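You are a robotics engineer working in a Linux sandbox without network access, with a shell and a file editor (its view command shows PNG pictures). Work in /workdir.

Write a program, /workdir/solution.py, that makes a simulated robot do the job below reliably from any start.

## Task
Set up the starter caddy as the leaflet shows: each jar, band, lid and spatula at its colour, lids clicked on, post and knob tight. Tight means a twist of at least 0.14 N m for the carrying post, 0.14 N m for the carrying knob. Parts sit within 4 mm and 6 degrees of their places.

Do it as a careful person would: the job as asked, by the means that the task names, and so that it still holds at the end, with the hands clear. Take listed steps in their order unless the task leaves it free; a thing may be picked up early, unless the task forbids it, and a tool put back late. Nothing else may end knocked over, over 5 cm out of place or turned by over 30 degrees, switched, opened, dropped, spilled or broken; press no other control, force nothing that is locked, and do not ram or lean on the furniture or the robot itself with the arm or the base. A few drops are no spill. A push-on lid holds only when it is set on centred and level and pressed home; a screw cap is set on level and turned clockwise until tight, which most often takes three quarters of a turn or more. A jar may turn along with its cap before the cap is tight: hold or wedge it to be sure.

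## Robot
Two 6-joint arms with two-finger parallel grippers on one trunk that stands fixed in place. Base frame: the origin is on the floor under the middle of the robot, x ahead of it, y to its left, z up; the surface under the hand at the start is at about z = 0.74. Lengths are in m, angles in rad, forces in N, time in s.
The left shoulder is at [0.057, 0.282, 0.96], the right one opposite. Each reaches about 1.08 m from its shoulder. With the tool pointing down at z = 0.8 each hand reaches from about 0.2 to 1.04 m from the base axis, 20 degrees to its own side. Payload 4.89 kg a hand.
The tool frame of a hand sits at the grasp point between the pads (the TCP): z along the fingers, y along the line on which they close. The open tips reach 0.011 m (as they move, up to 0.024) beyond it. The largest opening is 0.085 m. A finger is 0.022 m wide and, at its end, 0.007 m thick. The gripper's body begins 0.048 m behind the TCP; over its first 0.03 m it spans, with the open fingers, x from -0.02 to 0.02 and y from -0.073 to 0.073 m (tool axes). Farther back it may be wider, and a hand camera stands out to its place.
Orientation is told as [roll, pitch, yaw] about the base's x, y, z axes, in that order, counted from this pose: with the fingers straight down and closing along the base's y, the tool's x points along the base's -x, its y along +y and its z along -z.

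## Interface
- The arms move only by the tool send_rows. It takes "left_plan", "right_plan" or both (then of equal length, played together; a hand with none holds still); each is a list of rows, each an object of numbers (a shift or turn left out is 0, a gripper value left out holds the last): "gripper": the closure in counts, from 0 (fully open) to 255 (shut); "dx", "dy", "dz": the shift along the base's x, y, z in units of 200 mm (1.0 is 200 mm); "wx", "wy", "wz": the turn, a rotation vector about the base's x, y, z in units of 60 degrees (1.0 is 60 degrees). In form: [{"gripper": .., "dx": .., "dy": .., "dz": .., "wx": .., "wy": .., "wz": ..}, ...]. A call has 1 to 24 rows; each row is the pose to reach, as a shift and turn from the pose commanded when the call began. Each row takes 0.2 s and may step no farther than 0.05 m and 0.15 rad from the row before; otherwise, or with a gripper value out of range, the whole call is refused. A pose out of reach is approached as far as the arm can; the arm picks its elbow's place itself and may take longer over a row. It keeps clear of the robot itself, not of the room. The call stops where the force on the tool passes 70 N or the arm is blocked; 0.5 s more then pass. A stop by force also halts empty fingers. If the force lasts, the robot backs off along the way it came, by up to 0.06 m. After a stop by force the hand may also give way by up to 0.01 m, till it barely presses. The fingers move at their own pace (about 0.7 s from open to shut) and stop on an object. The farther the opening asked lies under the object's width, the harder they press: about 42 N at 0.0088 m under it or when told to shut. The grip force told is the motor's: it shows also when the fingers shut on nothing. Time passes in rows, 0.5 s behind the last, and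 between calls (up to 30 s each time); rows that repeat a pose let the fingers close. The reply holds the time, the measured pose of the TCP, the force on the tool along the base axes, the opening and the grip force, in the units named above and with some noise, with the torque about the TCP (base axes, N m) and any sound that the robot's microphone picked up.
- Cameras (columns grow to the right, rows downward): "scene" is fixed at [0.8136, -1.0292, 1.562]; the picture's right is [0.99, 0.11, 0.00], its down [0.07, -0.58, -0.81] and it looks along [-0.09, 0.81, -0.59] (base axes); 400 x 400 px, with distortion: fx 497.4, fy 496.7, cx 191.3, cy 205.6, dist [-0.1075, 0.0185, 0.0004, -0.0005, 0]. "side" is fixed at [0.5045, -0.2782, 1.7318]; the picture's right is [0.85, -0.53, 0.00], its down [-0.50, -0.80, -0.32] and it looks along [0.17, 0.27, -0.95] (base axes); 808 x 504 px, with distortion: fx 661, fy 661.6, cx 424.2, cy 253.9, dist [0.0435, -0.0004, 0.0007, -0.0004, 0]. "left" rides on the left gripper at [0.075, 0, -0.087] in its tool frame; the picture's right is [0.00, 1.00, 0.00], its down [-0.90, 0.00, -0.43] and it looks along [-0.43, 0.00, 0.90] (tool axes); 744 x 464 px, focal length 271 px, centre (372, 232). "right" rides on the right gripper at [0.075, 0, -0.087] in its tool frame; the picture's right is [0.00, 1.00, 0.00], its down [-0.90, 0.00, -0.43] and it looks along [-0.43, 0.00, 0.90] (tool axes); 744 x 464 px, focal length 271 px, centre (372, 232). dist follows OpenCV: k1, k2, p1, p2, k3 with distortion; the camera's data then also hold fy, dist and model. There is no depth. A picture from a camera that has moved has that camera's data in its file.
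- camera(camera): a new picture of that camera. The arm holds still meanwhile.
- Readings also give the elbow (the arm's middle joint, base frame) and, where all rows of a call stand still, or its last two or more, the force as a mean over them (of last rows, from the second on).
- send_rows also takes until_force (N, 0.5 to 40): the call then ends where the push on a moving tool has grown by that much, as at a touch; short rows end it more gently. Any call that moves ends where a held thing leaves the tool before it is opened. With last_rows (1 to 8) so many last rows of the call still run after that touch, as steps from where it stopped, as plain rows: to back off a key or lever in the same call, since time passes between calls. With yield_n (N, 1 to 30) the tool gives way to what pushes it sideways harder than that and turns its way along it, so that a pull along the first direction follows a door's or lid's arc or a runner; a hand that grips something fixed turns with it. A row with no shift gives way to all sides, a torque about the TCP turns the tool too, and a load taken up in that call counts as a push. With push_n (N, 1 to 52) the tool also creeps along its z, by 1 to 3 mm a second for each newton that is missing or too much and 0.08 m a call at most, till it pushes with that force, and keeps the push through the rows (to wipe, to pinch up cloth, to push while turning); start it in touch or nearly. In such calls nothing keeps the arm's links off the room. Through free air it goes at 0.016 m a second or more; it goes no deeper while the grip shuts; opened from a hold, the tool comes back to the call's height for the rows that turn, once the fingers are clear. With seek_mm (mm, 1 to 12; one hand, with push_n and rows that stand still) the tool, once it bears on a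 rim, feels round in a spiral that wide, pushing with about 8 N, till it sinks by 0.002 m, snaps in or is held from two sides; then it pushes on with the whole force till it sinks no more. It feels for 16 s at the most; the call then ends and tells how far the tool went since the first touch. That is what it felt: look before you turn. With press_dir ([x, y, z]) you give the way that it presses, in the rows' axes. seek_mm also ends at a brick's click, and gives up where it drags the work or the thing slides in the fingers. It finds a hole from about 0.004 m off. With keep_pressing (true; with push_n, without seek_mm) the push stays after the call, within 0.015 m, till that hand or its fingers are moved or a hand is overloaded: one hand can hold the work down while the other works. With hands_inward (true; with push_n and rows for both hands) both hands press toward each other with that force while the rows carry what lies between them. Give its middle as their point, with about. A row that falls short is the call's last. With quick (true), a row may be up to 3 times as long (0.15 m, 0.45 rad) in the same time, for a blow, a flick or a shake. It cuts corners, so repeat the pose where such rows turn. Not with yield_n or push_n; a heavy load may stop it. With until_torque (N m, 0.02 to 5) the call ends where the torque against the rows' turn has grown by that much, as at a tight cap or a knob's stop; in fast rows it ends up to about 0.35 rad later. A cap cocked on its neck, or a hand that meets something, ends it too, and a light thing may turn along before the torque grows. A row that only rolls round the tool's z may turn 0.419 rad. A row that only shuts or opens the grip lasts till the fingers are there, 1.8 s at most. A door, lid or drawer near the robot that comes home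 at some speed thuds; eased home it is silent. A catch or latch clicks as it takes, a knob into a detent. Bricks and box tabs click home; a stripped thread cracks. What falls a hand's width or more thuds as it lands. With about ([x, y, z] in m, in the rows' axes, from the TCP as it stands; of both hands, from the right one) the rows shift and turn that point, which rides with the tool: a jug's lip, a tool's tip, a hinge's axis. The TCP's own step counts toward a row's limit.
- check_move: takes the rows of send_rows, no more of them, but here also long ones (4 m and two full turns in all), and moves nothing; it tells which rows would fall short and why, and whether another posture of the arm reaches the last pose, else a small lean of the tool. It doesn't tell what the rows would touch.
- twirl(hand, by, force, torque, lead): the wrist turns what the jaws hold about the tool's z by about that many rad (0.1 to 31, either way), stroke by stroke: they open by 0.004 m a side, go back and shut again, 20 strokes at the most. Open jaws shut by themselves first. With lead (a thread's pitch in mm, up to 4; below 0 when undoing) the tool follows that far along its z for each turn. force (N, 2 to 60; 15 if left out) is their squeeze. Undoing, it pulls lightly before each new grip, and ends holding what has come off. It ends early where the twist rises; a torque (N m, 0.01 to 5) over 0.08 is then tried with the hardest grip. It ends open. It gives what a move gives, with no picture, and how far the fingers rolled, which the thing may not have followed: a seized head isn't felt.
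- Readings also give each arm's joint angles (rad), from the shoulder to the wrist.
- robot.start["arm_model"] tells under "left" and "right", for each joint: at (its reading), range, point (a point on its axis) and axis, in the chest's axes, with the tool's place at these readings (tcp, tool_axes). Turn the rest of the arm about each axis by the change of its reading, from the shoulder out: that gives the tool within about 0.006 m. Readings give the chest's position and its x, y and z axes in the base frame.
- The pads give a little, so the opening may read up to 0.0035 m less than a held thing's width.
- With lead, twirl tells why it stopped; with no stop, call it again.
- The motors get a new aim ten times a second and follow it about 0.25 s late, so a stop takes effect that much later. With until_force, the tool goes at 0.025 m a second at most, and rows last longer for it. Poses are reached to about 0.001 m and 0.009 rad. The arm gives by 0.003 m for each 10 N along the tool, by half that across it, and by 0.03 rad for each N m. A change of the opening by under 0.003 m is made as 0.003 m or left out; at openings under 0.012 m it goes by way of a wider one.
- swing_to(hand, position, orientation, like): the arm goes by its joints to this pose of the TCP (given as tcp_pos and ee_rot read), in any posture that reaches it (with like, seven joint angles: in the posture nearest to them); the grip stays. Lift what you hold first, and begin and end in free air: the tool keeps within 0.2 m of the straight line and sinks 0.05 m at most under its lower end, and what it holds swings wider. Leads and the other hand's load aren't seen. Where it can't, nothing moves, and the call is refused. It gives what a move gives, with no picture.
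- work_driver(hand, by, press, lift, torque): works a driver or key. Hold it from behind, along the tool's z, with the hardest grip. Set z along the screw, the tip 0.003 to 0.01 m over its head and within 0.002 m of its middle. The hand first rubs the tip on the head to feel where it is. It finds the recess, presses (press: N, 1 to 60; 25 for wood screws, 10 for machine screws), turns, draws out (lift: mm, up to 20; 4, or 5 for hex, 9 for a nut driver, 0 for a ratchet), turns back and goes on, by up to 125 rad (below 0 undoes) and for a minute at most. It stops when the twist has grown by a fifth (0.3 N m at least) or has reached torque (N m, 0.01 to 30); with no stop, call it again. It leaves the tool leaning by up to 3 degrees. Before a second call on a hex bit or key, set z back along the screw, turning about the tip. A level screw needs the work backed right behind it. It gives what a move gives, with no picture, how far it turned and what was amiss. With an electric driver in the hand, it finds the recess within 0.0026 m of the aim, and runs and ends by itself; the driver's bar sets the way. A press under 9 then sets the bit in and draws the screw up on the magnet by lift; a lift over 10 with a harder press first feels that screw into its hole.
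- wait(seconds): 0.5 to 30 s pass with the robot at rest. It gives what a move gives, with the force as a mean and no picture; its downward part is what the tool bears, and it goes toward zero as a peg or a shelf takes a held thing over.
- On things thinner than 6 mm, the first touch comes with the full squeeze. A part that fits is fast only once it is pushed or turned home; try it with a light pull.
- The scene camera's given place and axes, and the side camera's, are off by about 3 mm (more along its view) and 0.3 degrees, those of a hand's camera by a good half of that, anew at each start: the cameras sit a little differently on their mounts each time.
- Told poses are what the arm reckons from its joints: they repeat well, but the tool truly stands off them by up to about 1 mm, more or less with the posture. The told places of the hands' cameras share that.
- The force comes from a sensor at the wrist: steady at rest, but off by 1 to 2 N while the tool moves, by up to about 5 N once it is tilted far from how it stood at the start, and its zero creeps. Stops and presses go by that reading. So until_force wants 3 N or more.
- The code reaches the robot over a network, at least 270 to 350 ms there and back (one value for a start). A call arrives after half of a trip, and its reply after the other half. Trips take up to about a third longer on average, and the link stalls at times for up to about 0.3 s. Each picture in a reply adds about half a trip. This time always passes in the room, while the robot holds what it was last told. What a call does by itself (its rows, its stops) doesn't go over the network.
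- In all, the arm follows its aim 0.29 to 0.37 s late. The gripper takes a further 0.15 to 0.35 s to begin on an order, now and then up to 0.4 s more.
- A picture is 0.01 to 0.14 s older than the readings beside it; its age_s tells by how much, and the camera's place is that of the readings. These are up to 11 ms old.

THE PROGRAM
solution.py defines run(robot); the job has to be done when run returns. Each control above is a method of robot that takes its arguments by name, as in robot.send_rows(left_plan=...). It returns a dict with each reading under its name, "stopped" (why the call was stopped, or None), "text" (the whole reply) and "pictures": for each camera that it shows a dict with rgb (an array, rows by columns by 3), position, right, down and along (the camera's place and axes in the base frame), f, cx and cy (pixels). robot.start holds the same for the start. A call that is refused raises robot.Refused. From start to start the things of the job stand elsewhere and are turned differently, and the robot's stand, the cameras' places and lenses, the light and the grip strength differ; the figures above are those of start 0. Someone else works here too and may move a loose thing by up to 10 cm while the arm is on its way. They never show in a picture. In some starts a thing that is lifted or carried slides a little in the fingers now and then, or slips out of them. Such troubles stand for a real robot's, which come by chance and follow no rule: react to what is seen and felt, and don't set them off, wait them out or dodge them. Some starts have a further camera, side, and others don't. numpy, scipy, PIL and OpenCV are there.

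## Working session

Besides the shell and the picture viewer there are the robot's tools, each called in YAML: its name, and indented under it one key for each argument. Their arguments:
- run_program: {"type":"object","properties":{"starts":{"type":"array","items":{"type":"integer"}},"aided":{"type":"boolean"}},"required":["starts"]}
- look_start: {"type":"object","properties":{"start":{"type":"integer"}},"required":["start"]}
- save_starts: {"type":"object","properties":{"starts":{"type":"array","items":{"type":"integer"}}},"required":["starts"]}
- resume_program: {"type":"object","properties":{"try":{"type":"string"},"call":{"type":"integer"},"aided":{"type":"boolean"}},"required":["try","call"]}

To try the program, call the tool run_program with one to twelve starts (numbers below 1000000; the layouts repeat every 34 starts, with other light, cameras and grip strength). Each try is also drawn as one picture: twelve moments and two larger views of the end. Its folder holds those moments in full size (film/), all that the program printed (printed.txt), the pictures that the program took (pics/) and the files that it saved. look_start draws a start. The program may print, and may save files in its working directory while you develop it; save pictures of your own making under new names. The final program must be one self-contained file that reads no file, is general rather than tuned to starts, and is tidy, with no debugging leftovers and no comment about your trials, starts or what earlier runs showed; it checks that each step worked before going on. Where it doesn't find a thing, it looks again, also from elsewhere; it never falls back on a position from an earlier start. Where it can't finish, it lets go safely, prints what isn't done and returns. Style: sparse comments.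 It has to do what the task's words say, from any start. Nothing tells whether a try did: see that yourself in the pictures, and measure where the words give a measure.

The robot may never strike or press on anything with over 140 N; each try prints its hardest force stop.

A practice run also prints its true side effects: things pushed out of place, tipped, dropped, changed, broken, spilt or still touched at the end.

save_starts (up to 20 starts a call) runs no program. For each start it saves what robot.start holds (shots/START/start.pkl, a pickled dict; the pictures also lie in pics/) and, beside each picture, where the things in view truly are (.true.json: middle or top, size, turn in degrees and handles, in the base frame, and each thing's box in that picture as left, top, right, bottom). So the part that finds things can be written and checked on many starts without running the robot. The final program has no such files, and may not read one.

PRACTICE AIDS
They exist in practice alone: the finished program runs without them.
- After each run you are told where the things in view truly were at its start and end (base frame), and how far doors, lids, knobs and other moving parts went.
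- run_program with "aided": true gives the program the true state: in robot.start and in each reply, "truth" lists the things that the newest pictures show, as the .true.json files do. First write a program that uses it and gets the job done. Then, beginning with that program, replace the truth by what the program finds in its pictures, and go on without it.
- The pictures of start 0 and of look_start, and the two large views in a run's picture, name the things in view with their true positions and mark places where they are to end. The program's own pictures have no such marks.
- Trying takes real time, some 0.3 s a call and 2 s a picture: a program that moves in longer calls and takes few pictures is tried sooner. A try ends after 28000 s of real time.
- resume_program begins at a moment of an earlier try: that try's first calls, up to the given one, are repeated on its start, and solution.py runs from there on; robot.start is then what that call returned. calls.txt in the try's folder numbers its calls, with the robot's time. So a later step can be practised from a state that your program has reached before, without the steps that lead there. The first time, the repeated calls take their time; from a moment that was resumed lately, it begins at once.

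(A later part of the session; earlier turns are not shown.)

```bash
cd /workdir && cat src/10_base.py src/20_view.py src/25_outline.py
```

```text
"""Sets up the starter caddy: post, knob, jars, bands, lids, spatulas, pen and thermometer."""
import copy
import functools
import itertools
import math

import cv2
import numpy as np
from scipy.spatial.transform import Rotation

MM = 0.001
DEG = math.pi / 180
X, Y, Z = np.eye(3)
DOWN = np.diag([-1.0, 1.0, -1.0])
TABLE = 0.74
COLOURS = ("blue", "green", "yellow", "red")


class Trouble(Exception):
    """A step did not go as planned."""


# ---------------------------------------------------------------- geometry

def vec(*values):
    return np.array(values, float)


def length(v):
    return np.sqrt(np.einsum("...i,...i->...", v, v))


def unit(v):
    return v / (length(v)[..., None] + 1e-12)


def dot(a, b):
    return np.einsum("...i,...i->...", a, b)


def turn(vector):
    return Rotation.from_rotvec(vector).as_matrix()


def turn_between(a, b):
    return Rotation.from_matrix(b @ np.swapaxes(a, -1, -2)).as_rotvec()


def spin(angle):
    return turn(np.multiply.outer(angle, Z))


def pointing(yaw, lean=0.0):
    """Tool axes: fingers down, leaning by `lean` toward the heading `yaw`."""
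    return spin(yaw) @ turn(np.multiply.outer(-lean, Y)) @ DOWN


def align(a, b):
    """The shortest rotation that takes direction a to direction b."""
    axis = np.cross(a, b)
    return turn(unit(axis) * math.atan2(length(axis), dot(a, b)))


def heading(v):
    return np.arctan2(v[..., 1], v[..., 0])


def wrap(angle):
    return (angle + math.pi) % (2 * math.pi) - math.pi


def ramp(value, low, high):
    return np.clip((value - low) / (high - low), 0, 1)


class Pose:
    """A place and axes, or a stack of them."""

    def __init__(self, p, R=np.eye(3)):
        self.p, self.R = np.array(p, float), np.array(R, float)

    def __matmul__(self, other):
        return Pose(self.p + np.einsum("...ij,...j->...i", self.R, other.p), self.R @ other.R)

    def __getitem__(self, index):
        shape = np.broadcast_shapes(self.p.shape[:-1], self.R.shape[:-2])
        return Pose(np.broadcast_to(self.p, shape + (3,))[index], np.broadcast_to(self.R, shape + (3, 3))[index])

    def inverse(self):
        back = np.swapaxes(self.R, -1, -2)
        return Pose(-np.einsum("...ij,...j->...i", back, self.p), back)

    def apply(self, points):
        points = np.asarray(points, float)
        if points.ndim == 1:
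            return self.p + self.R @ points
        return self.p[..., None, :] + points @ np.swapaxes(self.R, -1, -2)

    def shifted(self, by):
        return Pose(self.p + by, self.R)

    def nudged(self, six):
        return self @ Pose(six[:3], turn(six[3:]))

    @staticmethod
    def stack(poses):
        return Pose([q.p for q in poses], [q.R for q in poses])


def adjust(residuals, spread, start, scale, rounds=3):
    """Robust least squares for parameters that are expected within `spread` of zero."""
    x = np.array(start, float)
    free = np.flatnonzero(spread)
    prior = 1 / spread[free] ** 2
    for _ in range(rounds):
        r = residuals(x)
        J = np.stack([(residuals(x + 1e-5 * np.eye(len(x))[k]) - r) / 1e-5 for k in free], 1)
        weight = 1 / (1 + (r / scale) ** 2) ** 2 / max(scale, 0.7) ** 2
        x[free] -= np.linalg.solve(J.T * weight @ J + np.diag(prior), J.T * weight @ r + prior * x[free])
    return x


# ---------------------------------------------------------------- the robot's body

def tip_reach(opening):
    return math.sqrt(0.05715 ** 2 - (opening / 2 - 0.0049) ** 2) - 0.032


def finger_spheres(opening):
    """Rows of x, y, z, radius in the tool frame; the pads come first."""
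    half, tip = opening / 2, tip_reach(opening)
    rows = [(x, half + 0.0035, tip - back, 0.0042) for x in (-0.0075, 0, 0.0075) for back in (0.004, 0.012, 0.022, 0.033)]
    links = [((half + 0.008, tip - 0.024, 0.006), (half + 0.021, tip - 0.046, 0.011), 0.005),
             ((half + 0.021, tip - 0.046, 0.011), (0.060, -0.088, 0.012), 0.002),
             ((half + 0.007, tip - 0.047, 0.007), (0.013, -0.085, 0.008), 0.012)]
    for first, last, wide in links:
        rows += [(x, *row) for row in np.linspace(first, last, 4) for x in (-wide, wide)]
    rows = np.array(rows)
    return np.stack([rows, rows * (1, -1, 1, 1)], 1).reshape(-1, 4)


PADS = 24
PALM = np.array([(0, y, -0.068, 0.020) for y in (-0.02, 0, 0.02)]
                + [(0.024 * math.cos(a), 0.024 * math.sin(a), -0.093, 0.015) for a in np.arange(8) * math.pi / 4])
WRIST = np.array([(0, 0, -0.12, 0.04), (0, 0, -0.15, 0.04), (0, 0, -0.18, 0.043), (0, 0, -0.21, 0.05),
                  (0.082, 0, -0.098, 0.02), (0.058, 0, -0.11, 0.018)]
                 + [(-0.044, y, z, 0.017) for y in (-0.01, 0.01) for z in (-0.092, -0.114)])


def hand_spheres(opening):
    return np.vstack([finger_spheres(opening), PALM, WRIST])


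class Links:
    """Closed-form kinematics of one arm, with the elbow up."""
    UPPER, FORE, OFFSET, WRIST, HAND = 0.425, 0.392, 0.134, 0.1, 0.242
    RADII = vec(0.062, 0.06, 0.062, 0.06, 0.06, 0.05, 0.05, 0.05, 0.055)

    def __init__(self, start, name):
        self.side = 1 if name == "left" else -1
        self.shoulder = np.array(start["chest position"]) + start["arm_model"][name]["point"][0]

    def solve(self, tool):
        """Spare reach, wrist roll, wrist bend and the centres of spheres along the arm."""
        along = tool.R[..., 2]
        centre = tool.p - self.HAND * along
        offset = centre - self.shoulder
        pan = heading(offset) + self.side * np.arcsin(np.minimum(1, self.OFFSET / length(offset[..., :2])))
        across = spin(pan)[..., 1]
        along = np.broadcast_to(along, across.shape)
        axis = unit(np.cross(along, across))
        roll = np.arctan2(dot(np.cross(axis, -tool.R[..., 0]), along), dot(axis, -tool.R[..., 0]))
        knuckle = centre - self.WRIST * axis
        wrist = knuckle + self.side * self.OFFSET * across
        line = wrist - self.shoulder
        span = length(line)
        foot = np.minimum((span ** 2 + self.UPPER ** 2 - self.FORE ** 2) / (2 * span), self.UPPER)
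        elbow = (self.shoulder + unit(line) * foot[..., None]
                 + np.cross(unit(line), across) * np.sqrt(self.UPPER ** 2 - foot ** 2)[..., None])
        spheres = [centre, centre - 0.04 * axis, knuckle, (knuckle + wrist) / 2, wrist]
        spheres += [wrist + (elbow - wrist) * share for share in (0.15, 0.3, 0.45, 0.65)]
        bend = np.maximum(np.abs(np.arcsin(dot(along, across))), -np.arcsin(axis[..., 2]))
        return self.UPPER + self.FORE - span, roll, bend, np.stack(spheres, -2)


# ---------------------------------------------------------------- pictures

def camera_pose(picture):
    u, _, v = np.linalg.svd(np.array([picture[k] for k in ("right", "down", "along")], float).T)
    return Pose(picture["position"], u @ v)


class View:
    """One picture of a hand camera, with soft masks for the colours of the kit."""

    def __init__(self, picture, arm):
        self.arm, self.tool, self.opening, self.told = arm, arm.tool, arm.opening, camera_pose(picture)
        self.f, self.centre = picture["f"], vec(picture["cx"], picture["cy"]) - 0.5
        self.rgb = picture["rgb"]
        self.size = np.array(self.rgb.shape[1::-1])
        self.free = np.ones(self.rgb.shape[:2], np.uint8)
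        self._blank_fingers()
        self.image = (cv2.GaussianBlur(self.rgb.astype(np.float32), (0, 0), 0.6) + 4)
        white = self._white()
        self.image /= white
        self.masks = self._masks()
        self.linear = cv2.GaussianBlur(((self.rgb.astype(np.float32) + 10) / (white + 6)) ** 2.3, (0, 0), 0.6)

    @property
    def pose(self):
        return self.told.nudged(self.arm.mount)

    def _blank_fingers(self):
        fingers = finger_spheres(self.opening)
        groups = [fingers[side::2][a:b] for side in (0, 1) for a, b in ((0, 12), (12, 20), (20, 28), (28, 36))]
        for group in groups + [PALM]:
            corners = group[:, None, :3] + np.vstack([np.eye(3), -np.eye(3)]) * group[:, None, 3:] * 1.25
            self.blank(self.pose.inverse().apply(self.tool.apply(corners.reshape(-1, 3))))
        self.free = cv2.erode(self.free, np.ones((5, 5), np.uint8), borderValue=0)

    def without(self, things):
        """The same picture with these things blanked out."""
        view = copy.copy(self)
        view.free = self.free.copy()
        for thing in things:
            for corners in thing.corners(3 * MM):
                local = self.pose.inverse().apply(thing.pose.apply(corners))
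                if local[:, 2].max() > 0.02:
                    view.blank(local)
        return view

    def blank(self, local):
        if local[:, 2].min() < 0.01:
            front, behind = local[local[:, 2] >= 0.01, None], local[local[:, 2] < 0.01]
            cuts = front + (behind - front) * ((0.01 - front[..., 2:]) / (behind - front)[..., 2:])
            local = np.vstack([front[:, 0], cuts.reshape(-1, 3)])
        pixels = self.centre + self.f * local[:, :2] / local[:, 2:]
        cv2.fillConvexPoly(self.free, cv2.convexHull(np.round(pixels).astype(np.int32)), 0)

    def _white(self):
        pixels = self.image[::5, ::5][self.free[::5, ::5] > 0]
        plain = pixels[(np.ptp(pixels, axis=1) < 0.3 * pixels.max(1)) & (pixels.max(1) < 255)]
        if len(plain) > 500:
            light = plain.sum(1)
            self.arm.whites.append(np.median(plain[light >= np.percentile(light, 60)], 0))
        return np.median(self.arm.whites or [(190, 190, 190)], 0).astype(np.float32)

    def _masks(self):
        r, g, b = np.log(self.image).transpose(2, 0, 1)
        x, y = (r - g) / 2 ** 0.5, (r + g - 2 * b) / 6 ** 0.5
        hue, vivid, light = np.degrees(np.arctan2(y, x)) % 360, np.hypot(x, y), self.image.max(2)

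        def near(middle, inner, outer):
            return ramp(np.abs(hue - middle), outer, inner)

        masks = {"red": near(32, 10, 16) * ramp(vivid, 0.42, 0.58),
                 "yellow": near(83, 8, 12) * ramp(vivid, 0.48, 0.68),
                 "green": near(165, 22, 35) * ramp(vivid, 0.17, 0.3),
                 "blue": near(245, 14, 24) * ramp(vivid, 0.25, 0.42),
                 "wood": near(65, 6, 11) * ramp(vivid, 0.2, 0.32) * ramp(vivid, 0.85, 0.68) * ramp(light, 0.3, 0.5),
                 "brown": near(44, 22, 34) * ramp(vivid, 0.05, 0.11) * ramp(vivid, 0.8, 0.65) * ramp(light, 0.8, 0.62),
                 "dough": near(72, 14, 24) * ramp(vivid, 0.03, 0.08) * ramp(vivid, 0.5, 0.38) * ramp(light, 0.4, 0.55),
                 "plain": ramp(vivid, 0.24, 0.14) * ramp(light, 0.35, 0.55),
                 "dark": ramp(light, 0.55, 0.38)}
        grey = ramp(vivid, 0.3, 0.2) * ramp(light, 0.2, 0.3)
        fine = cv2.GaussianBlur(np.abs(cv2.GaussianBlur(g, (0, 0), 0.7) - cv2.GaussianBlur(g, (0, 0), 2.0)), (0, 0), 1.2)
        masks["metal"] = ramp(fine, 0.006, 0.022) * grey * ramp(cv2.blur(masks["plain"], (13, 13)), 0.55, 0.8)
        masks["bare"] = masks["plain"] * ramp(fine, 0.035, 0.01)
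        return {name: (mask * 255).astype(np.uint8) for name, mask in masks.items()}

    def project(self, points, pose=None):
        pose = pose or self.pose
        local = (points - pose.p) @ pose.R
        return self.centre + self.f * local[..., :2] / np.maximum(local[..., 2:], 1e-4)

    def rays(self, pixels):
        flat = (pixels - self.centre) / self.f
        return unit(np.concatenate([flat, np.ones_like(flat[..., :1])], -1)) @ self.pose.R.T

    def on_level(self, pixels, height):
        rays, eye = self.rays(pixels), self.pose.p
        return eye + rays * ((height - eye[2]) / np.minimum(rays[..., 2:], -1e-3))

    def cells(self, pixels):
        index = np.clip(pixels + 0.5, 0, self.size - 1).astype(np.int32)
        return index[..., 1], index[..., 0]

    def mask_at(self, name, pixels):
        return self.masks[name][self.cells(pixels)] / np.float32(255)

    def open_at(self, pixels):
        return self.free[self.cells(pixels)] > 0

    def sample(self, pixels):
        pixels = pixels.astype(np.float32)
        return cv2.remap(self.linear, pixels[..., 0], pixels[..., 1], cv2.INTER_CUBIC, borderMode=cv2.BORDER_REPLICATE)


# ---------------------------------------------------------------- outlines
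# A tracer takes the eye in a thing's own frame and gives points on an edge, the edge's direction,
# the way outward and a weight for each point.

def spaced(count):
    return (np.arange(count) + 0.5) / count * 2 - 1


def radial(angle):
    return np.stack([np.cos(angle), np.sin(angle), np.zeros_like(angle)], -1)


def tangent_angle(eye, radius):
    return np.arccos(np.minimum(1, radius / length(eye[:, None, :2])))


def ring(radius, height, part="all", at=(0, 0), count=16, span=1.0):
    """A circle; of a cylinder's "foot" or "top" only the arc that lies on its silhouette."""
    centre = vec(*at, height)

    def trace(eye):
        eye = eye - centre
        middle, half = heading(eye)[:, None], np.full((len(eye), 1), math.pi)
        if part != "all":
            near = (eye[:, None, 2] > 0) == (part == "foot")
            half = np.where(near, tangent_angle(eye, radius), math.pi - tangent_angle(eye, radius))
            middle = np.where(near, middle, middle + math.pi)
        out = radial(middle + half * span * spaced(count))
        return centre + radius * out, np.cross(Z, out), out, np.minimum(1, half) * np.ones(count)
    return trace


def sides(radius, low, high, count=6):
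    heights = np.tile((low + high + (high - low) * spaced(count)) / 2, 2)

    def trace(eye):
        half = tangent_angle(eye, radius)
        out = radial(heading(eye)[:, None] + half * np.repeat((-1, 1), count))
        return radius * out + heights[:, None] * Z, Z + 0 * out, out, np.minimum(1, half) * np.ones(2 * count)
    return trace


def barrel(profile, count=24):
    """The silhouette of a convex solid of revolution with (radius, height) rows."""
    radii, heights = np.array(profile).T
    angles = math.pi * spaced(count)[:, None]

    def trace(eye):
        points = heights.mean() * Z
        sight = unit(points - eye)[:, None]
        first = unit(np.cross(sight, Z + 1e-3 * X))
        out = first * np.cos(angles) + np.cross(sight, first) * np.sin(angles)
        for _ in range(2):
            best = np.argmax(length(out[..., None, :2]) * radii + out[..., 2:] * heights, -1)
            points = radial(heading(out)) * radii[best][..., None] + heights[best][..., None] * Z
            sight = unit(points - eye[:, None])
            out = unit(out - sight * dot(out, sight)[..., None])
        return points, np.cross(out, sight), out, np.ones(out.shape[:2])
    return trace


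def block(low, high, counts, flat=False, span=0.8):
    """The silhouette of a box, with `counts` points on the edges along x, y and z; `flat` for a printed patch."""
    middle, half = (vec(*low) + high) / 2, (vec(*high) - low) / 2
    rows = []
    for axis in range(3):
        along, first, second = np.roll(np.eye(3), -axis, 0)
        for a, b in itertools.product((-1, 1), repeat=2):
            if not flat or a * first[2] + b * second[2] > 0:
                rows += [(middle + half * (along * t * span + a * first + b * second), along, a * first, b * second)
                         for t in spaced(counts[axis])]
    points, along, first, second = np.array(rows).transpose(1, 0, 2)

    def trace(eye):
        back = eye[:, None] - points
        shown = ((dot(back, first) > 0) != (dot(back, second) > 0)) | flat
        out = (first + second) * (1, 1, not flat)
        return points + 0 * back, along + 0 * back, out + 0 * back, shown * (1.0 if flat else 2.0)
    return trace


def spots(*points):
    points = np.array(points, float)
    return lambda eye: (points + 0 * eye[:, None], *np.zeros((2, len(eye), len(points), 3)),
                        np.ones((len(eye), len(points))))


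def on_axis(low, high, count=5):
    return spots(*np.linspace(low, high, count)[:, None] * Z)


class Outline:
    """Edges with one colour inside and, if given, another outside; the same colour twice marks a filled area."""

    def __init__(self, tracers, inside, outside=None, weight=1.0):
        self.tracers, self.inside, self.outside, self.weight = tracers, inside, outside, weight

    def edges(self, poses, eye):
        local = np.atleast_2d(poses.inverse().apply(eye))
        points, along, out, weight = (np.concatenate(a, 1) for a in zip(*(trace(local) for trace in self.tracers)))
        normal = unit(np.cross(along, points - local[:, None]))
        normal *= np.sign(dot(normal, out))[..., None]
        return poses.apply(points), normal @ np.swapaxes(poses.R, -1, -2), weight

    def contrast(self, view, inner, outer):
        if self.inside is None and self.outside is None:
            first, second = view.linear[view.cells(inner)], view.linear[view.cells(outer)]
            return ramp(length(first - second) / length(first + second), 0.03, 0.15)
        first = view.mask_at(self.inside, inner) if self.inside else 1 - view.mask_at(self.outside, inner)
        return first * (view.mask_at(self.outside, outer) if self.outside else 1 - view.mask_at(self.inside, outer))


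def likeness(outlines, poses, views, gap=2.5 * MM):
    """How well the pictures agree with a thing at each of the poses, from 0 to 1."""
    score = 0
    for outline in outlines:
        total, seen = 0.02, 0.15
        for view in views if outline.weight else ():
            points, normal, weight = outline.edges(poses, view.pose.p)
            inner, outer = view.project(points - gap * normal), view.project(points + gap * normal)
            weight = weight * view.open_at(inner) * view.open_at(outer)
            total = total + (weight * outline.contrast(view, inner, outer)).mean(1)
            seen = seen + weight.mean(1)
        score = score + outline.weight * np.log(total / seen)
    return np.exp(score / sum(outline.weight for outline in outlines))


class Marks:
    """Edges found in one picture within `reach` pixels of where a thing's outlines should lie."""

    def __init__(self, outlines, pose, view, reach, hidden=None):
        self.view, self.expected = view, 0
        found = [np.zeros((0, 7))]
        for outline in outlines:
            if outline.inside is None or outline.inside != outline.outside:
                points, normal, weight = (a[0] for a in outline.edges(pose, view.pose.p))
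                keep = (weight > 0.3) & view.open_at(view.project(points))
                if hidden and keep.any():
                    keep[keep] = ~hidden(points[keep], view)
                if keep.any():
                    self.expected += keep.sum()
                    found.append(self._search(outline, points[keep], normal[keep], reach))
        found = np.vstack(found)
        self.points, self.pixels, self.across = pose.inverse().apply(found[:, :3]), found[:, 3:5], found[:, 5:]

    def _search(self, outline, points, normal, reach):
        view = self.view
        centres, across = view.project(points), unit((normal @ view.pose.R)[:, :2])
        steps = np.arange(-reach - 1.5, reach + 1.6, 0.5)
        line = centres[:, None] + across[:, None] * steps[:, None]
        beside = (across[:, ::-1] * (1, -1))[:, None]
        colour = sum(view.sample(line + k * beside) for k in (-1, 0, 1)) / 3
        strength = length(colour[:, 3:] - colour[:, :-3]) / np.sqrt(np.abs(colour.mean((1, 2)))[:, None] + 0.01)
        steps, line = (steps[3:] + steps[:-3])[1:-1] / 2, (line[:, 3:] + line[:, :-3])[:, 1:-1] / 2
        before, middle, after = strength[:, :-2], strength[:, 1:-1], strength[:, 2:]
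        gate = np.maximum(*(outline.contrast(view, line - k * across[:, None], line + k * across[:, None])
                            for k in (1.3, 2.5)))
        good = (middle >= before) & (middle > after) & (middle > 0.05) & (gate > 0.25) & view.open_at(line)
        merit = good * middle * gate / (1 + (steps / reach) ** 2)
        rows = np.flatnonzero(merit.max(1) > 0)
        best = rows, merit[rows].argmax(1)
        offset = steps[best[1]] + 0.25 * (after - before)[best] / (2 * middle - before - after)[best]
        return np.hstack([points[rows], centres[rows] + across[rows] * offset[:, None], across[rows]])

    def residuals(self, pose, camera=None):
        return dot(self.view.project(pose.apply(self.points), camera) - self.pixels, self.across)


def fit(outlines, pose, views, spread, hidden=None, pivot=None, reaches=(5, 3, 2)):
    """Moves a pose onto the edges in the pictures, by about `spread` in the axes of `pivot`.

    Also gives the share of the outline that was found."""
    pivot = pivot or pose
    x, local, cameras = np.zeros(6), pivot.inverse() @ pose, [view.pose for view in views]

    def residuals(y):
        moved = pivot.nudged(y) @ local
        return np.concatenate([np.zeros(0)] + [m.residuals(moved, camera) for m, camera in zip(marks, cameras)])

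    for reach in reaches:
        marks = [Marks(outlines, pivot.nudged(x) @ local, view, reach, hidden) for view in views]
        x = adjust(residuals, spread, x, reach / 3)
    return pivot.nudged(x) @ local, (np.abs(residuals(x)) < 1).sum() / max(12, sum(m.expected for m in marks))


def calibrate(arm, outlines, pose, views):
    """Finds how a hand's camera really sits on its mount, from pictures of the base taken all round."""
    spread = vec(0.02, 0.02, 0, 0, 0, 0.1, 0.002, 0.002, 0.002, 0.004, 0.004, 0.004)
    x = np.concatenate([np.zeros(6), arm.mount])
    for reach in (8, 6, 3, 2, 2):
        marks = [Marks(outlines, pose.nudged(x[:6]), view, reach) for view in views]
        x = adjust(lambda y: np.concatenate([m.residuals(pose.nudged(y[:6]), m.view.told.nudged(y[6:])) for m in marks]),
                   spread, x, reach / 3)
        arm.mount = x[6:]
    return pose.nudged(x[:6])
```

```bash
cd /workdir && cat src/30_parts.py src/35_find.py src/40_world.py src/90_debug.py
```

```text
# ---------------------------------------------------------------- the kit
# Each thing has its origin at its foot and z along its axis.

BASE_TOP, FLOOR_OF_WELLS, FLOOR_OF_HOLES, RACK_TOP = 0.028, 0.01, 0.006, 0.032
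CORNERS = {"blue": vec(1, -1), "green": vec(-1, -1), "yellow": vec(1, 1), "red": vec(-1, 1)}
WELL, SPATULA_HOLE, PEN_HOLE, THERMOMETER_HOLE = vec(0.05, 0.042), vec(0.103, 0.042), vec(0, 0.062), vec(0, -0.062)
KNOB_PROFILE = np.array([(16.9, 2.8), (17, 21), (16.6, 22.5), (14.8, 25.3), (12.7, 28.1), (6, 31.5)]) * MM
LEAN_OF_LEAFLETS = 30 * DEG


class Part:
    """A thing with its looks, its solid form as (radius or half sizes, low, high) rows, and its last known pose."""

    def __init__(self, kind, colour, solids, outlines, clue=None):
        self.kind, self.colour, self.solids, self.outlines, self.clue = kind, colour, solids, outlines, clue
        self.name = f"{colour} {kind}" if colour else kind
        self.height = max(high for _, _, high in solids)
        self.radius = max(np.max(size) for size, _, _ in solids)
        self.extent = max(math.hypot(np.linalg.norm(size), max(-low, high)) for size, low, high in solids)
        self.pose = None

    def corners(self, margin):
        for size, low, high in self.solids:
            outline = (np.add(size, margin) * list(CORNERS.values()) if np.ndim(size)
                       else (size + margin) * radial(math.pi * spaced(12))[:, :2])
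            yield np.array([(x, y, z) for x, y in outline for z in (low, high + margin / 2)])

    def spheres(self):
        rows = []
        for size, low, high in self.solids:
            wide = np.max(size)
            r = min(wide, 0.0055)
            circle = (wide - r) * radial(math.pi * spaced(1 if wide == r else 4 if wide < 0.012 else 10))
            rows += [(x, y, z, r) for z in np.linspace(low + r, high - r, 1 + int((high - low) / 0.014)) for x, y, _ in circle]
        return np.array(rows)

    def distance(self, points):
        local = (points - self.pose.p) @ self.pose.R
        best = np.inf
        for size, low, high in self.solids:
            up = np.abs(local[..., 2] - (low + high) / 2) - (high - low) / 2
            if np.ndim(size):
                gaps = np.abs(local[..., :2]) - size
                out = length(np.maximum(gaps, 0)) + np.minimum(gaps.max(-1), 0)
            else:
                out = length(local[..., :2]) - size
            best = np.minimum(best, np.hypot(np.maximum(out, 0), np.maximum(up, 0)) + np.minimum(np.maximum(out, up), 0))
        return best


def cylinder(radius, low, high, count=12):
    return [ring(radius, low, "foot", count=count), ring(radius, high, "top", count=count), sides(radius, low, high, 2)]


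def shaft_end(radius):
    return Outline([ring(radius, 0, "foot", count=6, span=0.6), sides(radius, 0.003, 0.025, 4)], None, weight=0)


def make_base():
    labels = [Outline([block((*np.minimum(s * (0.024, 0.0725), s * (0.112, 0.0855)), BASE_TOP),
                             (*np.maximum(s * (0.024, 0.0725), s * (0.112, 0.0855)), BASE_TOP), (8, 2, 0), flat=True)], colour)
              for colour, s in CORNERS.items()]
    wells = [ring(0.0272, BASE_TOP, at=s * WELL, count=20) for s in CORNERS.values()]
    holes = [ring(0.006, BASE_TOP, at=s * SPATULA_HOLE, count=10) for s in CORNERS.values()]
    holes += [ring(0.007, BASE_TOP, at=PEN_HOLE, count=10), ring(0.003, BASE_TOP, at=THERMOMETER_HOLE, count=6)]
    rim = block((-0.12, -0.088, 0), (0.12, 0.088, BASE_TOP), (10, 8, 0), span=0.95)
    return Part("base", None, [((0.12, 0.088), 0, BASE_TOP), (0.004, 0, 0.04)],
                labels + [Outline([rim], None, "plain"), Outline(wells, None, weight=0), Outline(holes, None, weight=0)])


def make_rack():
    rim = block((-0.028, -0.152, 0), (0.028, 0.152, RACK_TOP), (4, 14, 1), span=0.9)
    return Part("rack", None, [((0.028, 0.152), 0, RACK_TOP)], [Outline([rim], "brown", "plain")])


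def make_leaflet():
    discs = [Outline([ring(0.011, 0, at=(0.101, -0.1045) + s * (0.0195, 0.017), count=8)], colour) for colour, s in CORNERS.items()]
    return Part("leaflet", None, [((0.21, 0.1515), -0.17, 0)], discs)


def make_jar(colour):
    sleeve = [ring(0.0264, 0.0012, "foot"), sides(0.0262, 0.004, 0.036, 4)]
    return Part("jar", colour, [(0.02625, 0, 0.04), (0.024, 0.04, 0.078)],
                [Outline(sleeve, colour, weight=2), Outline([ring(0.0225, 0.0395, "foot", span=0.8)], None, colour),
                 Outline([on_axis(0.045, 0.06, 3)], "dough", "dough")], (colour, 0.012, 0.05))


def make_band(colour):
    hole = [ring(0.0243, 0.0103, "foot", count=8, span=0.6), ring(0.0243, 0.0013, "top", count=8, span=0.6)]
    return Part("band", colour, [(0.029, 0, 0.012)],
                [Outline(cylinder(0.0291, 0.0012, 0.0106), colour), Outline(hole, None, colour)], (colour, 0.006, 0.05))


def make_lid(colour):
    return Part("lid", colour, [(0.0275, 0, 0.016)],
                [Outline(cylinder(0.0274, 0.0004, 0.015), colour, weight=2), Outline([on_axis(0.004, 0.012, 3)], colour, colour)],
                (colour, 0.008, 0.04))


def make_knob():
    return Part("knob", None, [(0.017, 0, 0.032)],
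                [Outline([barrel(KNOB_PROFILE)], "brown", weight=2), Outline([on_axis(0.006, 0.024, 3)], "brown", "brown"),
                 Outline([barrel(KNOB_PROFILE)], "brown", "plain")], ("brown", 0.015, 0.025))


def make_post():
    return Part("post", None, [(0.011, 0, 0.124), (0.004, 0.124, 0.136)],
                [Outline([sides(0.0109, 0.035, 0.12, 12), ring(0.0109, 0.1236, "top", count=8)], "brown"), shaft_end(0.0109),
                 Outline([on_axis(0.04, 0.11)], "brown", "brown")], ("brown", 0.09, 0.015))


def make_spatula(colour):
    blade = [block((-0.0103, -0.0027, 0.102), (0.0103, 0.0027, 0.128), (0, 0, 6)),
             block((-0.0077, -0.0027, 0.05), (0.0077, 0.0027, 0.131), (3, 0, 0))]
    return Part("spatula", colour, [(0.0055, 0, 0.096), ((0.011, 0.003), 0.09, 0.132)],
                [Outline(blade, colour, weight=0), Outline([sides(0.0055, 0.03, 0.088, 8)], None, weight=0), shaft_end(0.0055),
                 Outline([on_axis(0.1, 0.124)], colour, colour, 2), Outline([on_axis(0.04, 0.08)], "wood", "wood")],
                (colour, 0.112, 0.008))


def make_pen():
    return Part("pen", None, [(0.0065, 0, 0.084), (0.007, 0.084, 0.128)],
                [Outline([sides(0.007, 0.088, 0.122, 8), ring(0.007, 0.1263, "top", count=6)], "dark"), shaft_end(0.0065),
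                 Outline([sides(0.0066, 0.03, 0.078, 8)], None, weight=0.5),
                 Outline([on_axis(0.09, 0.118)], "dark", "dark"), Outline([on_axis(0.04, 0.075)], "plain", "plain")],
                ("dark", 0.104, 0.008))


def make_thermometer():
    return Part("thermometer", None, [(0.0025, 0, 0.1), (0.018, 0.1, 0.11)],
                [Outline(cylinder(0.018, 0.1, 0.109), None, weight=2), Outline([sides(0.0023, 0.01, 0.088, 12)], None),
                 shaft_end(0.0023),
                 Outline([on_axis(0.008, 0.085, 8)], "metal", "metal"), Outline([on_axis(0.1, 0.108, 2)], "plain", "plain", 0.5),
                 Outline([sides(0.011, 0.005, 0.08, 4)], "bare", "bare", 0.5)],
                ("metal", 0.05, 0.004))


# ---------------------------------------------------------------- finding things

WORK_AREA = vec(0.2, -0.62), vec(1.2, 0.62)
ON_TABLE = vec(0.01, 0.01, 0, 0, 0, 0.1)
LYING = vec(0.001, 0.005, 0.005, 0.05, 0.01, 0)


def grid(low, high, step, height=TABLE):
    xs, ys = np.arange(low[0], high[0] + 1e-6, step), np.arange(low[1], high[1] + 1e-6, step)
    return np.stack([*np.meshgrid(xs, ys), np.full((len(ys), len(xs)), height)], -1)


def coverage(views, mask, points):
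    """How much the pictures show of one colour at these points."""
    total, seen = 0, 0.5
    for view in views:
        pixels = view.project(points)
        shown = view.open_at(pixels)
        total, seen = total + shown * view.mask_at(mask, pixels), seen + shown
    return total / seen


def promising(views, mask, area, height, size, step, most, allowed=None):
    """The places at one height where a patch of a colour and size stands out most."""
    cells = grid(*area, step, height)
    share, wide = coverage(views, mask, cells), int(size / step) // 2 * 2 + 1
    share = (cv2.blur(share, (wide, wide)) - 0.7 * cv2.blur(share, (2 * wide + 5, 2 * wide + 5))).ravel()
    cells = cells.reshape(-1, 3)[np.argsort(-share)[:min((share > 0.02).sum(), 8 * most)]]
    return (cells[allowed(cells)] if allowed else cells)[:most]


def crossed(places, rotations, anchor=0.0):
    """Every rotation at every place, which lies on the thing's axis at the height `anchor`."""
    rotations = np.tile(rotations, (len(places), 1, 1)).reshape(-1, 3, 3)
    return Pose(np.repeat(places, len(rotations) // max(1, len(places)), 0) - anchor * rotations[:, :, 2], rotations)


def scores_of(part, poses, views, gap=2.5 * MM, outlines=None):
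    return np.concatenate([np.zeros(0)] + [likeness(outlines or part.outlines, poses[k:k + 2000], views, gap)
                                           for k in range(0, len(poses.p), 2000)])


def best_of(part, poses, views, gap=2.5 * MM):
    scores = scores_of(part, poses, views, gap)
    return (poses[scores.argmax()], scores.max()) if len(scores) else (None, 0.0)


def around(pose, span, step, turns=(0.0,), anchor=0.0):
    middle = pose.apply(anchor * Z)
    return crossed(grid(middle - span, middle + span, step, middle[2]).reshape(-1, 3), spin(np.array(turns)) @ pose.R, anchor)


def seeing(views, points):
    return [view for view in views if view.open_at(view.project(np.atleast_2d(points))).any()]


def find_base(base, views, area=WORK_AREA):
    places = promising(views, "wood", area, TABLE + BASE_TOP, 0.17, 8 * MM, 60) - BASE_TOP * Z
    pose, score = best_of(base, crossed(places, spin(np.arange(0, 360, 5) * DEG)), views, 5 * MM)
    if pose:
        pose, score = best_of(base, around(pose, 8 * MM, 2 * MM, np.arange(-4, 5) * DEG), views)
    return pose, score


def find_standing(part, views, area, allowed=None, floor=TABLE, axes=np.eye(3)):
    mask, anchor, size = part.clue
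    places = promising(views, mask, area, floor + anchor, size, 3 * MM if size < 0.02 else 4 * MM, 900, allowed)
    pose, score = best_of(part, crossed(places, axes, anchor), seeing(views, places))
    return best_of(part, around(pose, 3 * MM, 1.5 * MM), views) if pose else (None, 0.0)


def find_lying(part, views, area, room):
    """The likeliest poses of a thing on its side, best first; `room` gives the distance to other things."""
    mask, anchor, size = part.clue
    anchor, spheres = min(anchor, part.height * 0.85), part.spheres()
    rests = [(part.solids[0][0], 0.0)]
    if part.kind == "thermometer":
        rests = [(0.0095, 9.3 * DEG), (0.0158, 2.5 * DEG)]
    found = []
    for height, slope in rests:
        places = promising(views, mask, area, TABLE + height, min(size, 0.03), 3 * MM, 700, lambda at: room(at) > 0)
        chosen = seeing(views, places)
        poses = crossed(places, spin(np.arange(0, 360, 6) * DEG) @ turn((math.pi / 2 - slope) * Y), anchor)
        filled = [outline for outline in part.outlines if outline.inside and outline.inside == outline.outside]
        poses = poses[np.argsort(-scores_of(part, poses, chosen, outlines=filled[:1]))[:5000]]
        poses = poses[(room(poses.apply(spheres[:, :3])) - spheres[:, 3]).min(1, initial=1) > -2 * MM]
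        scores = scores_of(part, poses, chosen)
        for _ in range(5):
            if scores.max(initial=0) > 0:
                pose = poses[scores.argmax()]
                scores[(length(poses.p - pose.p) < 0.015) & (poses.R[:, :, 2] @ pose.R[:, 2] > 0.95)] = 0
                for span, step, wide in ((9 * MM, 3 * MM, 3 * DEG), (2 * MM, MM, DEG)):
                    pose, score = best_of(part, around(pose, span, step, np.arange(-2, 3) * wide, anchor), chosen, 1.5 * MM)
                if (room(pose.apply(spheres[:, :3])) - spheres[:, 3]).min() > -3 * MM:
                    found.append((pose, score))
    return sorted(found, key=lambda row: -row[1])


def raised_points(views):
    """Textured spots that two pictures agree on, in space."""
    sift, features = cv2.SIFT_create(1200, contrastThreshold=0.02), []
    for view in views:
        keys, looks = sift.detectAndCompute(cv2.cvtColor(view.rgb, cv2.COLOR_RGB2GRAY), view.free)
        if len(keys) > 10:
            features.append((view.pose.p, view.rays(np.array([key.pt for key in keys])), unit(np.sqrt(looks))))
    points = [np.zeros((0, 3))]
    for (eye, rays, looks), (other_eye, other_rays, other_looks) in itertools.combinations(features, 2):
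        apart = other_eye - eye
        alike = (np.abs(unit(np.cross(rays, apart)) @ other_rays.T) < 0.012) * (looks @ other_looks.T)
        match, best = alike.argmax(1), alike.max(1)
        alike[np.arange(len(match)), match] = 0
        cos = dot(rays, other_rays[match])
        depth = (rays @ apart - cos * (other_rays[match] @ apart)) / (1 - cos ** 2 + 1e-9)
        good = (best > 0.88) & (1 - best < 0.7 * (1 - alike.max(1))) & (cos < 0.99) & (depth > 0.08)
        points.append((eye + rays * depth[:, None])[good])
    points = np.vstack(points)
    return points[(points[:, 2] > TABLE + 0.035) & (points[:, 2] < TABLE + 0.3)]


def leaning_plane(points, headings):
    """The leaflet's plane with the most points on it (x along its foot, y up its face), and those points' x."""
    backward = radial(headings)
    depth = backward @ points.T - (points[:, 2] - TABLE) * math.tan(LEAN_OF_LEAFLETS)
    votes = np.array([np.histogram(row, 500, (0, 2))[0] for row in depth], np.float32)
    way, step = np.unravel_index(cv2.blur(votes, (3, 1)).argmax(), votes.shape)
    plane = Pose(backward[way] * (step + 0.5) * 0.004 + TABLE * Z,
                 spin(headings[way] - math.pi / 2) @ turn((math.pi / 2 - LEAN_OF_LEAFLETS) * X))

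    def moved(x):
        return Pose(plane.p + x[0] * backward[way], spin(x[1]) @ plane.R)

    plane = moved(adjust(lambda x: moved(x).inverse().apply(points)[:, 2] / MM, vec(0.02, 0.03), np.zeros(2), 4, 5))
    local = plane.inverse().apply(points)
    return plane @ Pose(0.1515 * Y), local[np.abs(local[:, 2]) < 0.006, 0]


def find_leaflets(views):
    """The caddy's leaflet, placed by its coloured top view, and any other that stands in line with it."""
    points = raised_points(views)
    plane, spread = leaning_plane(points, np.arange(-90, 91) * DEG)
    if len(spread) < 25:
        return []
    first = make_leaflet()
    first.pose, _ = best_of(first, plane @ Pose(np.outer(np.median(spread) + np.arange(-0.2, 0.2, 0.002), X)), views)
    leaflets, local = [first], first.pose.inverse().apply(points)
    for side in (-1, 1):
        beside = points[(side * local[:, 0] > 0.24) & (np.abs(local[:, 2]) < 0.15)]
        plane, spread = leaning_plane(beside, heading(-first.pose.R[:, 2]) + np.arange(-12, 13) * DEG)
        if len(spread) >= 8:
            leaflets.append(make_leaflet())
            leaflets[-1].pose = plane @ Pose((np.sort(spread * side)[1] + 0.17) * side * X)
    return leaflets


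# ---------------------------------------------------------------- what stands where

class Seat:
    """Where a part's foot ends on the base, and the height at which it goes in."""

    def __init__(self, at, floor, mouth):
        self.place, self.mouth, self.depth = vec(*at, floor), mouth, mouth - floor


class World:
    def __init__(self):
        self.base, self.rack = make_base(), make_rack()
        self.post, self.knob, self.pen, self.thermometer = make_post(), make_knob(), make_pen(), make_thermometer()
        self.jars, self.bands, self.lids, self.spatulas = (
            {colour: make(colour) for colour in COLOURS} for make in (make_jar, make_band, make_lid, make_spatula))
        self.parts = [self.post, self.knob, *self.jars.values(), *self.bands.values(), *self.lids.values(),
                      *self.spatulas.values(), self.pen, self.thermometer]
        self.scenery, self.seated = [], {}
        self.seats = {self.post: Seat((0, 0), 0.0315, 0.0405), self.knob: Seat((0, 0), 0.1608, 0.1655),
                      self.pen: Seat(PEN_HOLE, FLOOR_OF_HOLES, BASE_TOP),
                      self.thermometer: Seat(THERMOMETER_HOLE, FLOOR_OF_HOLES, BASE_TOP)}
        for colour, corner in CORNERS.items():
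            self.seats[self.jars[colour]] = Seat(corner * WELL, FLOOR_OF_WELLS, BASE_TOP)
            self.seats[self.bands[colour]] = Seat(corner * WELL, FLOOR_OF_WELLS + 0.04, FLOOR_OF_WELLS + 0.078)
            self.seats[self.lids[colour]] = Seat(corner * WELL, FLOOR_OF_WELLS + 0.0663, FLOOR_OF_WELLS + 0.078)
            self.seats[self.spatulas[colour]] = Seat(corner * SPATULA_HOLE, FLOOR_OF_HOLES, BASE_TOP)

    def goal(self, part):
        return self.base.pose @ Pose(self.seats[part].place)

    def seat(self, part):
        self.seated[part] = self.base.pose.inverse() @ part.pose

    def set_base(self, pose):
        self.base.pose = pose
        for part, local in self.seated.items():
            part.pose = pose @ local

    def sunk(self, part):
        """How far a part has to rise to be out of its hole."""
        if upright(part.pose) and self.rack.distance(part.pose.p + 0.002 * Z) < 0:
            return RACK_TOP - FLOOR_OF_HOLES
        if upright(part.pose) and length((part.pose.p - self.goal(part).p)[:2]) < 0.01:
            return max(0, TABLE + self.seats[part].mouth - part.pose.p[2])
        return max(0, TABLE + BASE_TOP - part.pose.p[2]) if self.base.distance(part.pose.p) < 0 else 0.0

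    def things(self, skip=()):
        return [thing for thing in [self.base, self.rack, *self.parts, *self.scenery] if thing.pose and thing not in skip]

    def distance(self, points, skip=(), within=0.1):
        """How far each point is from the nearest thing, up to `within`."""
        flat = points.reshape(-1, 3)
        best = np.broadcast_to(within, points.shape[:-1]).flatten()
        low, high = (flat - best[:, None]).min(0, initial=9), (flat + best[:, None]).max(0, initial=-9)
        for thing in self.things(skip):
            if (thing.pose.p + thing.extent > low).all() and (thing.pose.p - thing.extent < high).all():
                near = np.flatnonzero(length(flat - thing.pose.p) < thing.extent + best)
                best[near] = np.minimum(best[near], thing.distance(flat[near]))
        return best.reshape(points.shape[:-1])

    def hiding(self, *skip):
        """A test for points that other things hide from a camera."""
        def hidden(points, view):
            steps = np.arange(0.004, 0.2, 0.006)[:, None, None]
            line = points + np.minimum(steps, length(view.pose.p - points)[:, None]) * unit(view.pose.p - points)
            return (self.distance(line, skip + (*self.bands.values(),), 0.01) < 0.0015).any(0)
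        return hidden

    def vacant(self, part, margin=0.002):
        return lambda places: self.distance(places, (part,), 0.05) > margin

    def refine(self, part, pose, views, spread=ON_TABLE):
        return fit(part.outlines, pose, seeing(views, pose.apply(np.outer((0, 0.5, 1), Z) * part.height)), spread,
                   self.hiding(part))

    def find_rack(self, views):
        tops = [find_standing(part, views, WORK_AREA, self.vacant(part), TABLE + FLOOR_OF_HOLES) for part in self.spatulas.values()]
        tops = np.array([pose.p for pose, score in tops if score > 0.5]).reshape(-1, 3)
        lines = [(np.sum(np.abs(np.cross(tops - a, unit(b - a))[:, 2]) < 0.008) + length(b - a), a, unit(b - a))
                 for a, b in itertools.combinations(tops, 2)]
        if not lines:
            return
        _, middle, along = max(lines, key=lambda row: row[0])
        axes = spin(heading(along) - math.pi / 2)
        if (middle - self.base.pose.p) @ axes[:, 0] < 0:
            axes = spin(math.pi) @ axes
        places = middle - FLOOR_OF_HOLES * Z + np.outer(np.arange(-0.16, 0.16, 0.002), along)
        pose, score = best_of(self.rack, crossed(places, axes), views)
        if score > 0.2:
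            self.rack.pose, _ = self.refine(self.rack, pose, views)

    def in_rack(self, part, views):
        slots = self.rack.pose @ Pose(grid((-0.002, -0.14), (0.002, 0.14), 2 * MM, FLOOR_OF_HOLES).reshape(-1, 3))
        others = [other.pose.p for other in self.parts if other.pose and other is not part]
        slots = slots[length(slots.p[:, None] - np.reshape(others, (-1, 3))).min(1, initial=1) > 0.025]
        return best_of(part, slots, views, 1.5 * MM if part is self.thermometer else 2.5 * MM)

    def find_all(self, views):
        if self.rack.pose is None:
            self.find_rack(views)
        if self.rack.pose is None:
            return
        for part in [*self.spatulas.values(), self.post, self.pen]:
            if part.pose is None:
                pose, score = self.in_rack(part, views)
                dbg('found', part.name, round(score, 2))  #DBG
                if score > 0.4:
                    part.pose, _ = self.refine(part, pose, views, ON_TABLE * (1, 1, 0, 0, 0, 0))
        for part in [*self.jars.values(), *self.bands.values(), *self.lids.values(), self.knob]:
            if part.pose is None:
                vacant = self.vacant(part, 0.6 * part.radius)
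                pose, score = find_standing(part, views, WORK_AREA,
                                            lambda places: vacant(places) & (self.rack.pose.inverse().apply(places)[:, 0] < 0))
                dbg('found', part.name, round(score, 2))  #DBG
                if score > 0.33:
                    part.pose, _ = self.refine(part, pose, views)


import pickle, traceback, time as _time
_LOG, _JOB = [], []
def dbg(*a):
    with open('log.txt', 'a') as f: print(*a, file=f)
def mm(v): return np.round(np.asarray(v) * 1e3, 1).tolist()
def said(r): return [l for l in r['text'].split('\n') if not l.startswith(('time', 'left_', 'right_', 'chest', 'left joints', 'right joints'))]
def _state(world):
    return dict(parts={p.name: (p.pose.p, p.pose.R) for p in [world.base, world.rack] + world.parts if p.pose},
                scenery=[(q.pose.p, q.pose.R) for q in world.scenery if q.kind == 'leaflet'], seated=[p.name for p in world.seated])
def dump(world): pickle.dump(_state(world), open('world.pkl', 'wb'))
_picture = Arm.picture
def _pic(self):
    class Spy:
        def camera(_, camera):
            Spy.r = robot.camera(camera=camera); return Spy.r
    robot, self.robot = self.robot, Spy()
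    try: v = _picture(self)
    finally: self.robot = robot
    r = Spy.r
    _LOG.append(dict(tag='', arm=self.name, tool=(self.tool.p, self.tool.R), opening=self.opening, mount=self.mount.copy(), time=self.reply['time'],
                     cam={k: x for k, x in r['pictures'][self.name].items() if k != 'rgb'}, truth=r.get('truth'), world=_state(self.world),
                     held=self.held and self.held.name, in_hand=self.held and (self.in_hand.p, self.in_hand.R)))
    v.entry = _LOG[-1]; v.index = len(_LOG) - 1
    return v
Arm.picture = _pic
def note(tag, view, part=None): view.entry['tag'] = tag + (' ' + part.name if part else '')
_read = Arm.read
def _rd(self, reply):
    s = [l for l in said(reply) if l.strip()] if 'text' in reply and reply is not self.robot.start else []
    if any('heard' in l or 'left the tool' in l or 'reach' in l or 'blocked' in l for l in s): dbg('    !', round(reply['time']), self.name, [l[:110] for l in s])
    _read(self, reply)
Arm.read = _rd
_run = run
def run(robot):
    t = _time.process_time()
    try: _run(robot)
    except Exception: dbg(traceback.format_exc()); print(traceback.format_exc()[-300:])
    finally: pickle.dump(_LOG, open('log.pkl', 'wb')); dbg('cpu', round(_time.process_time() - t))
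```

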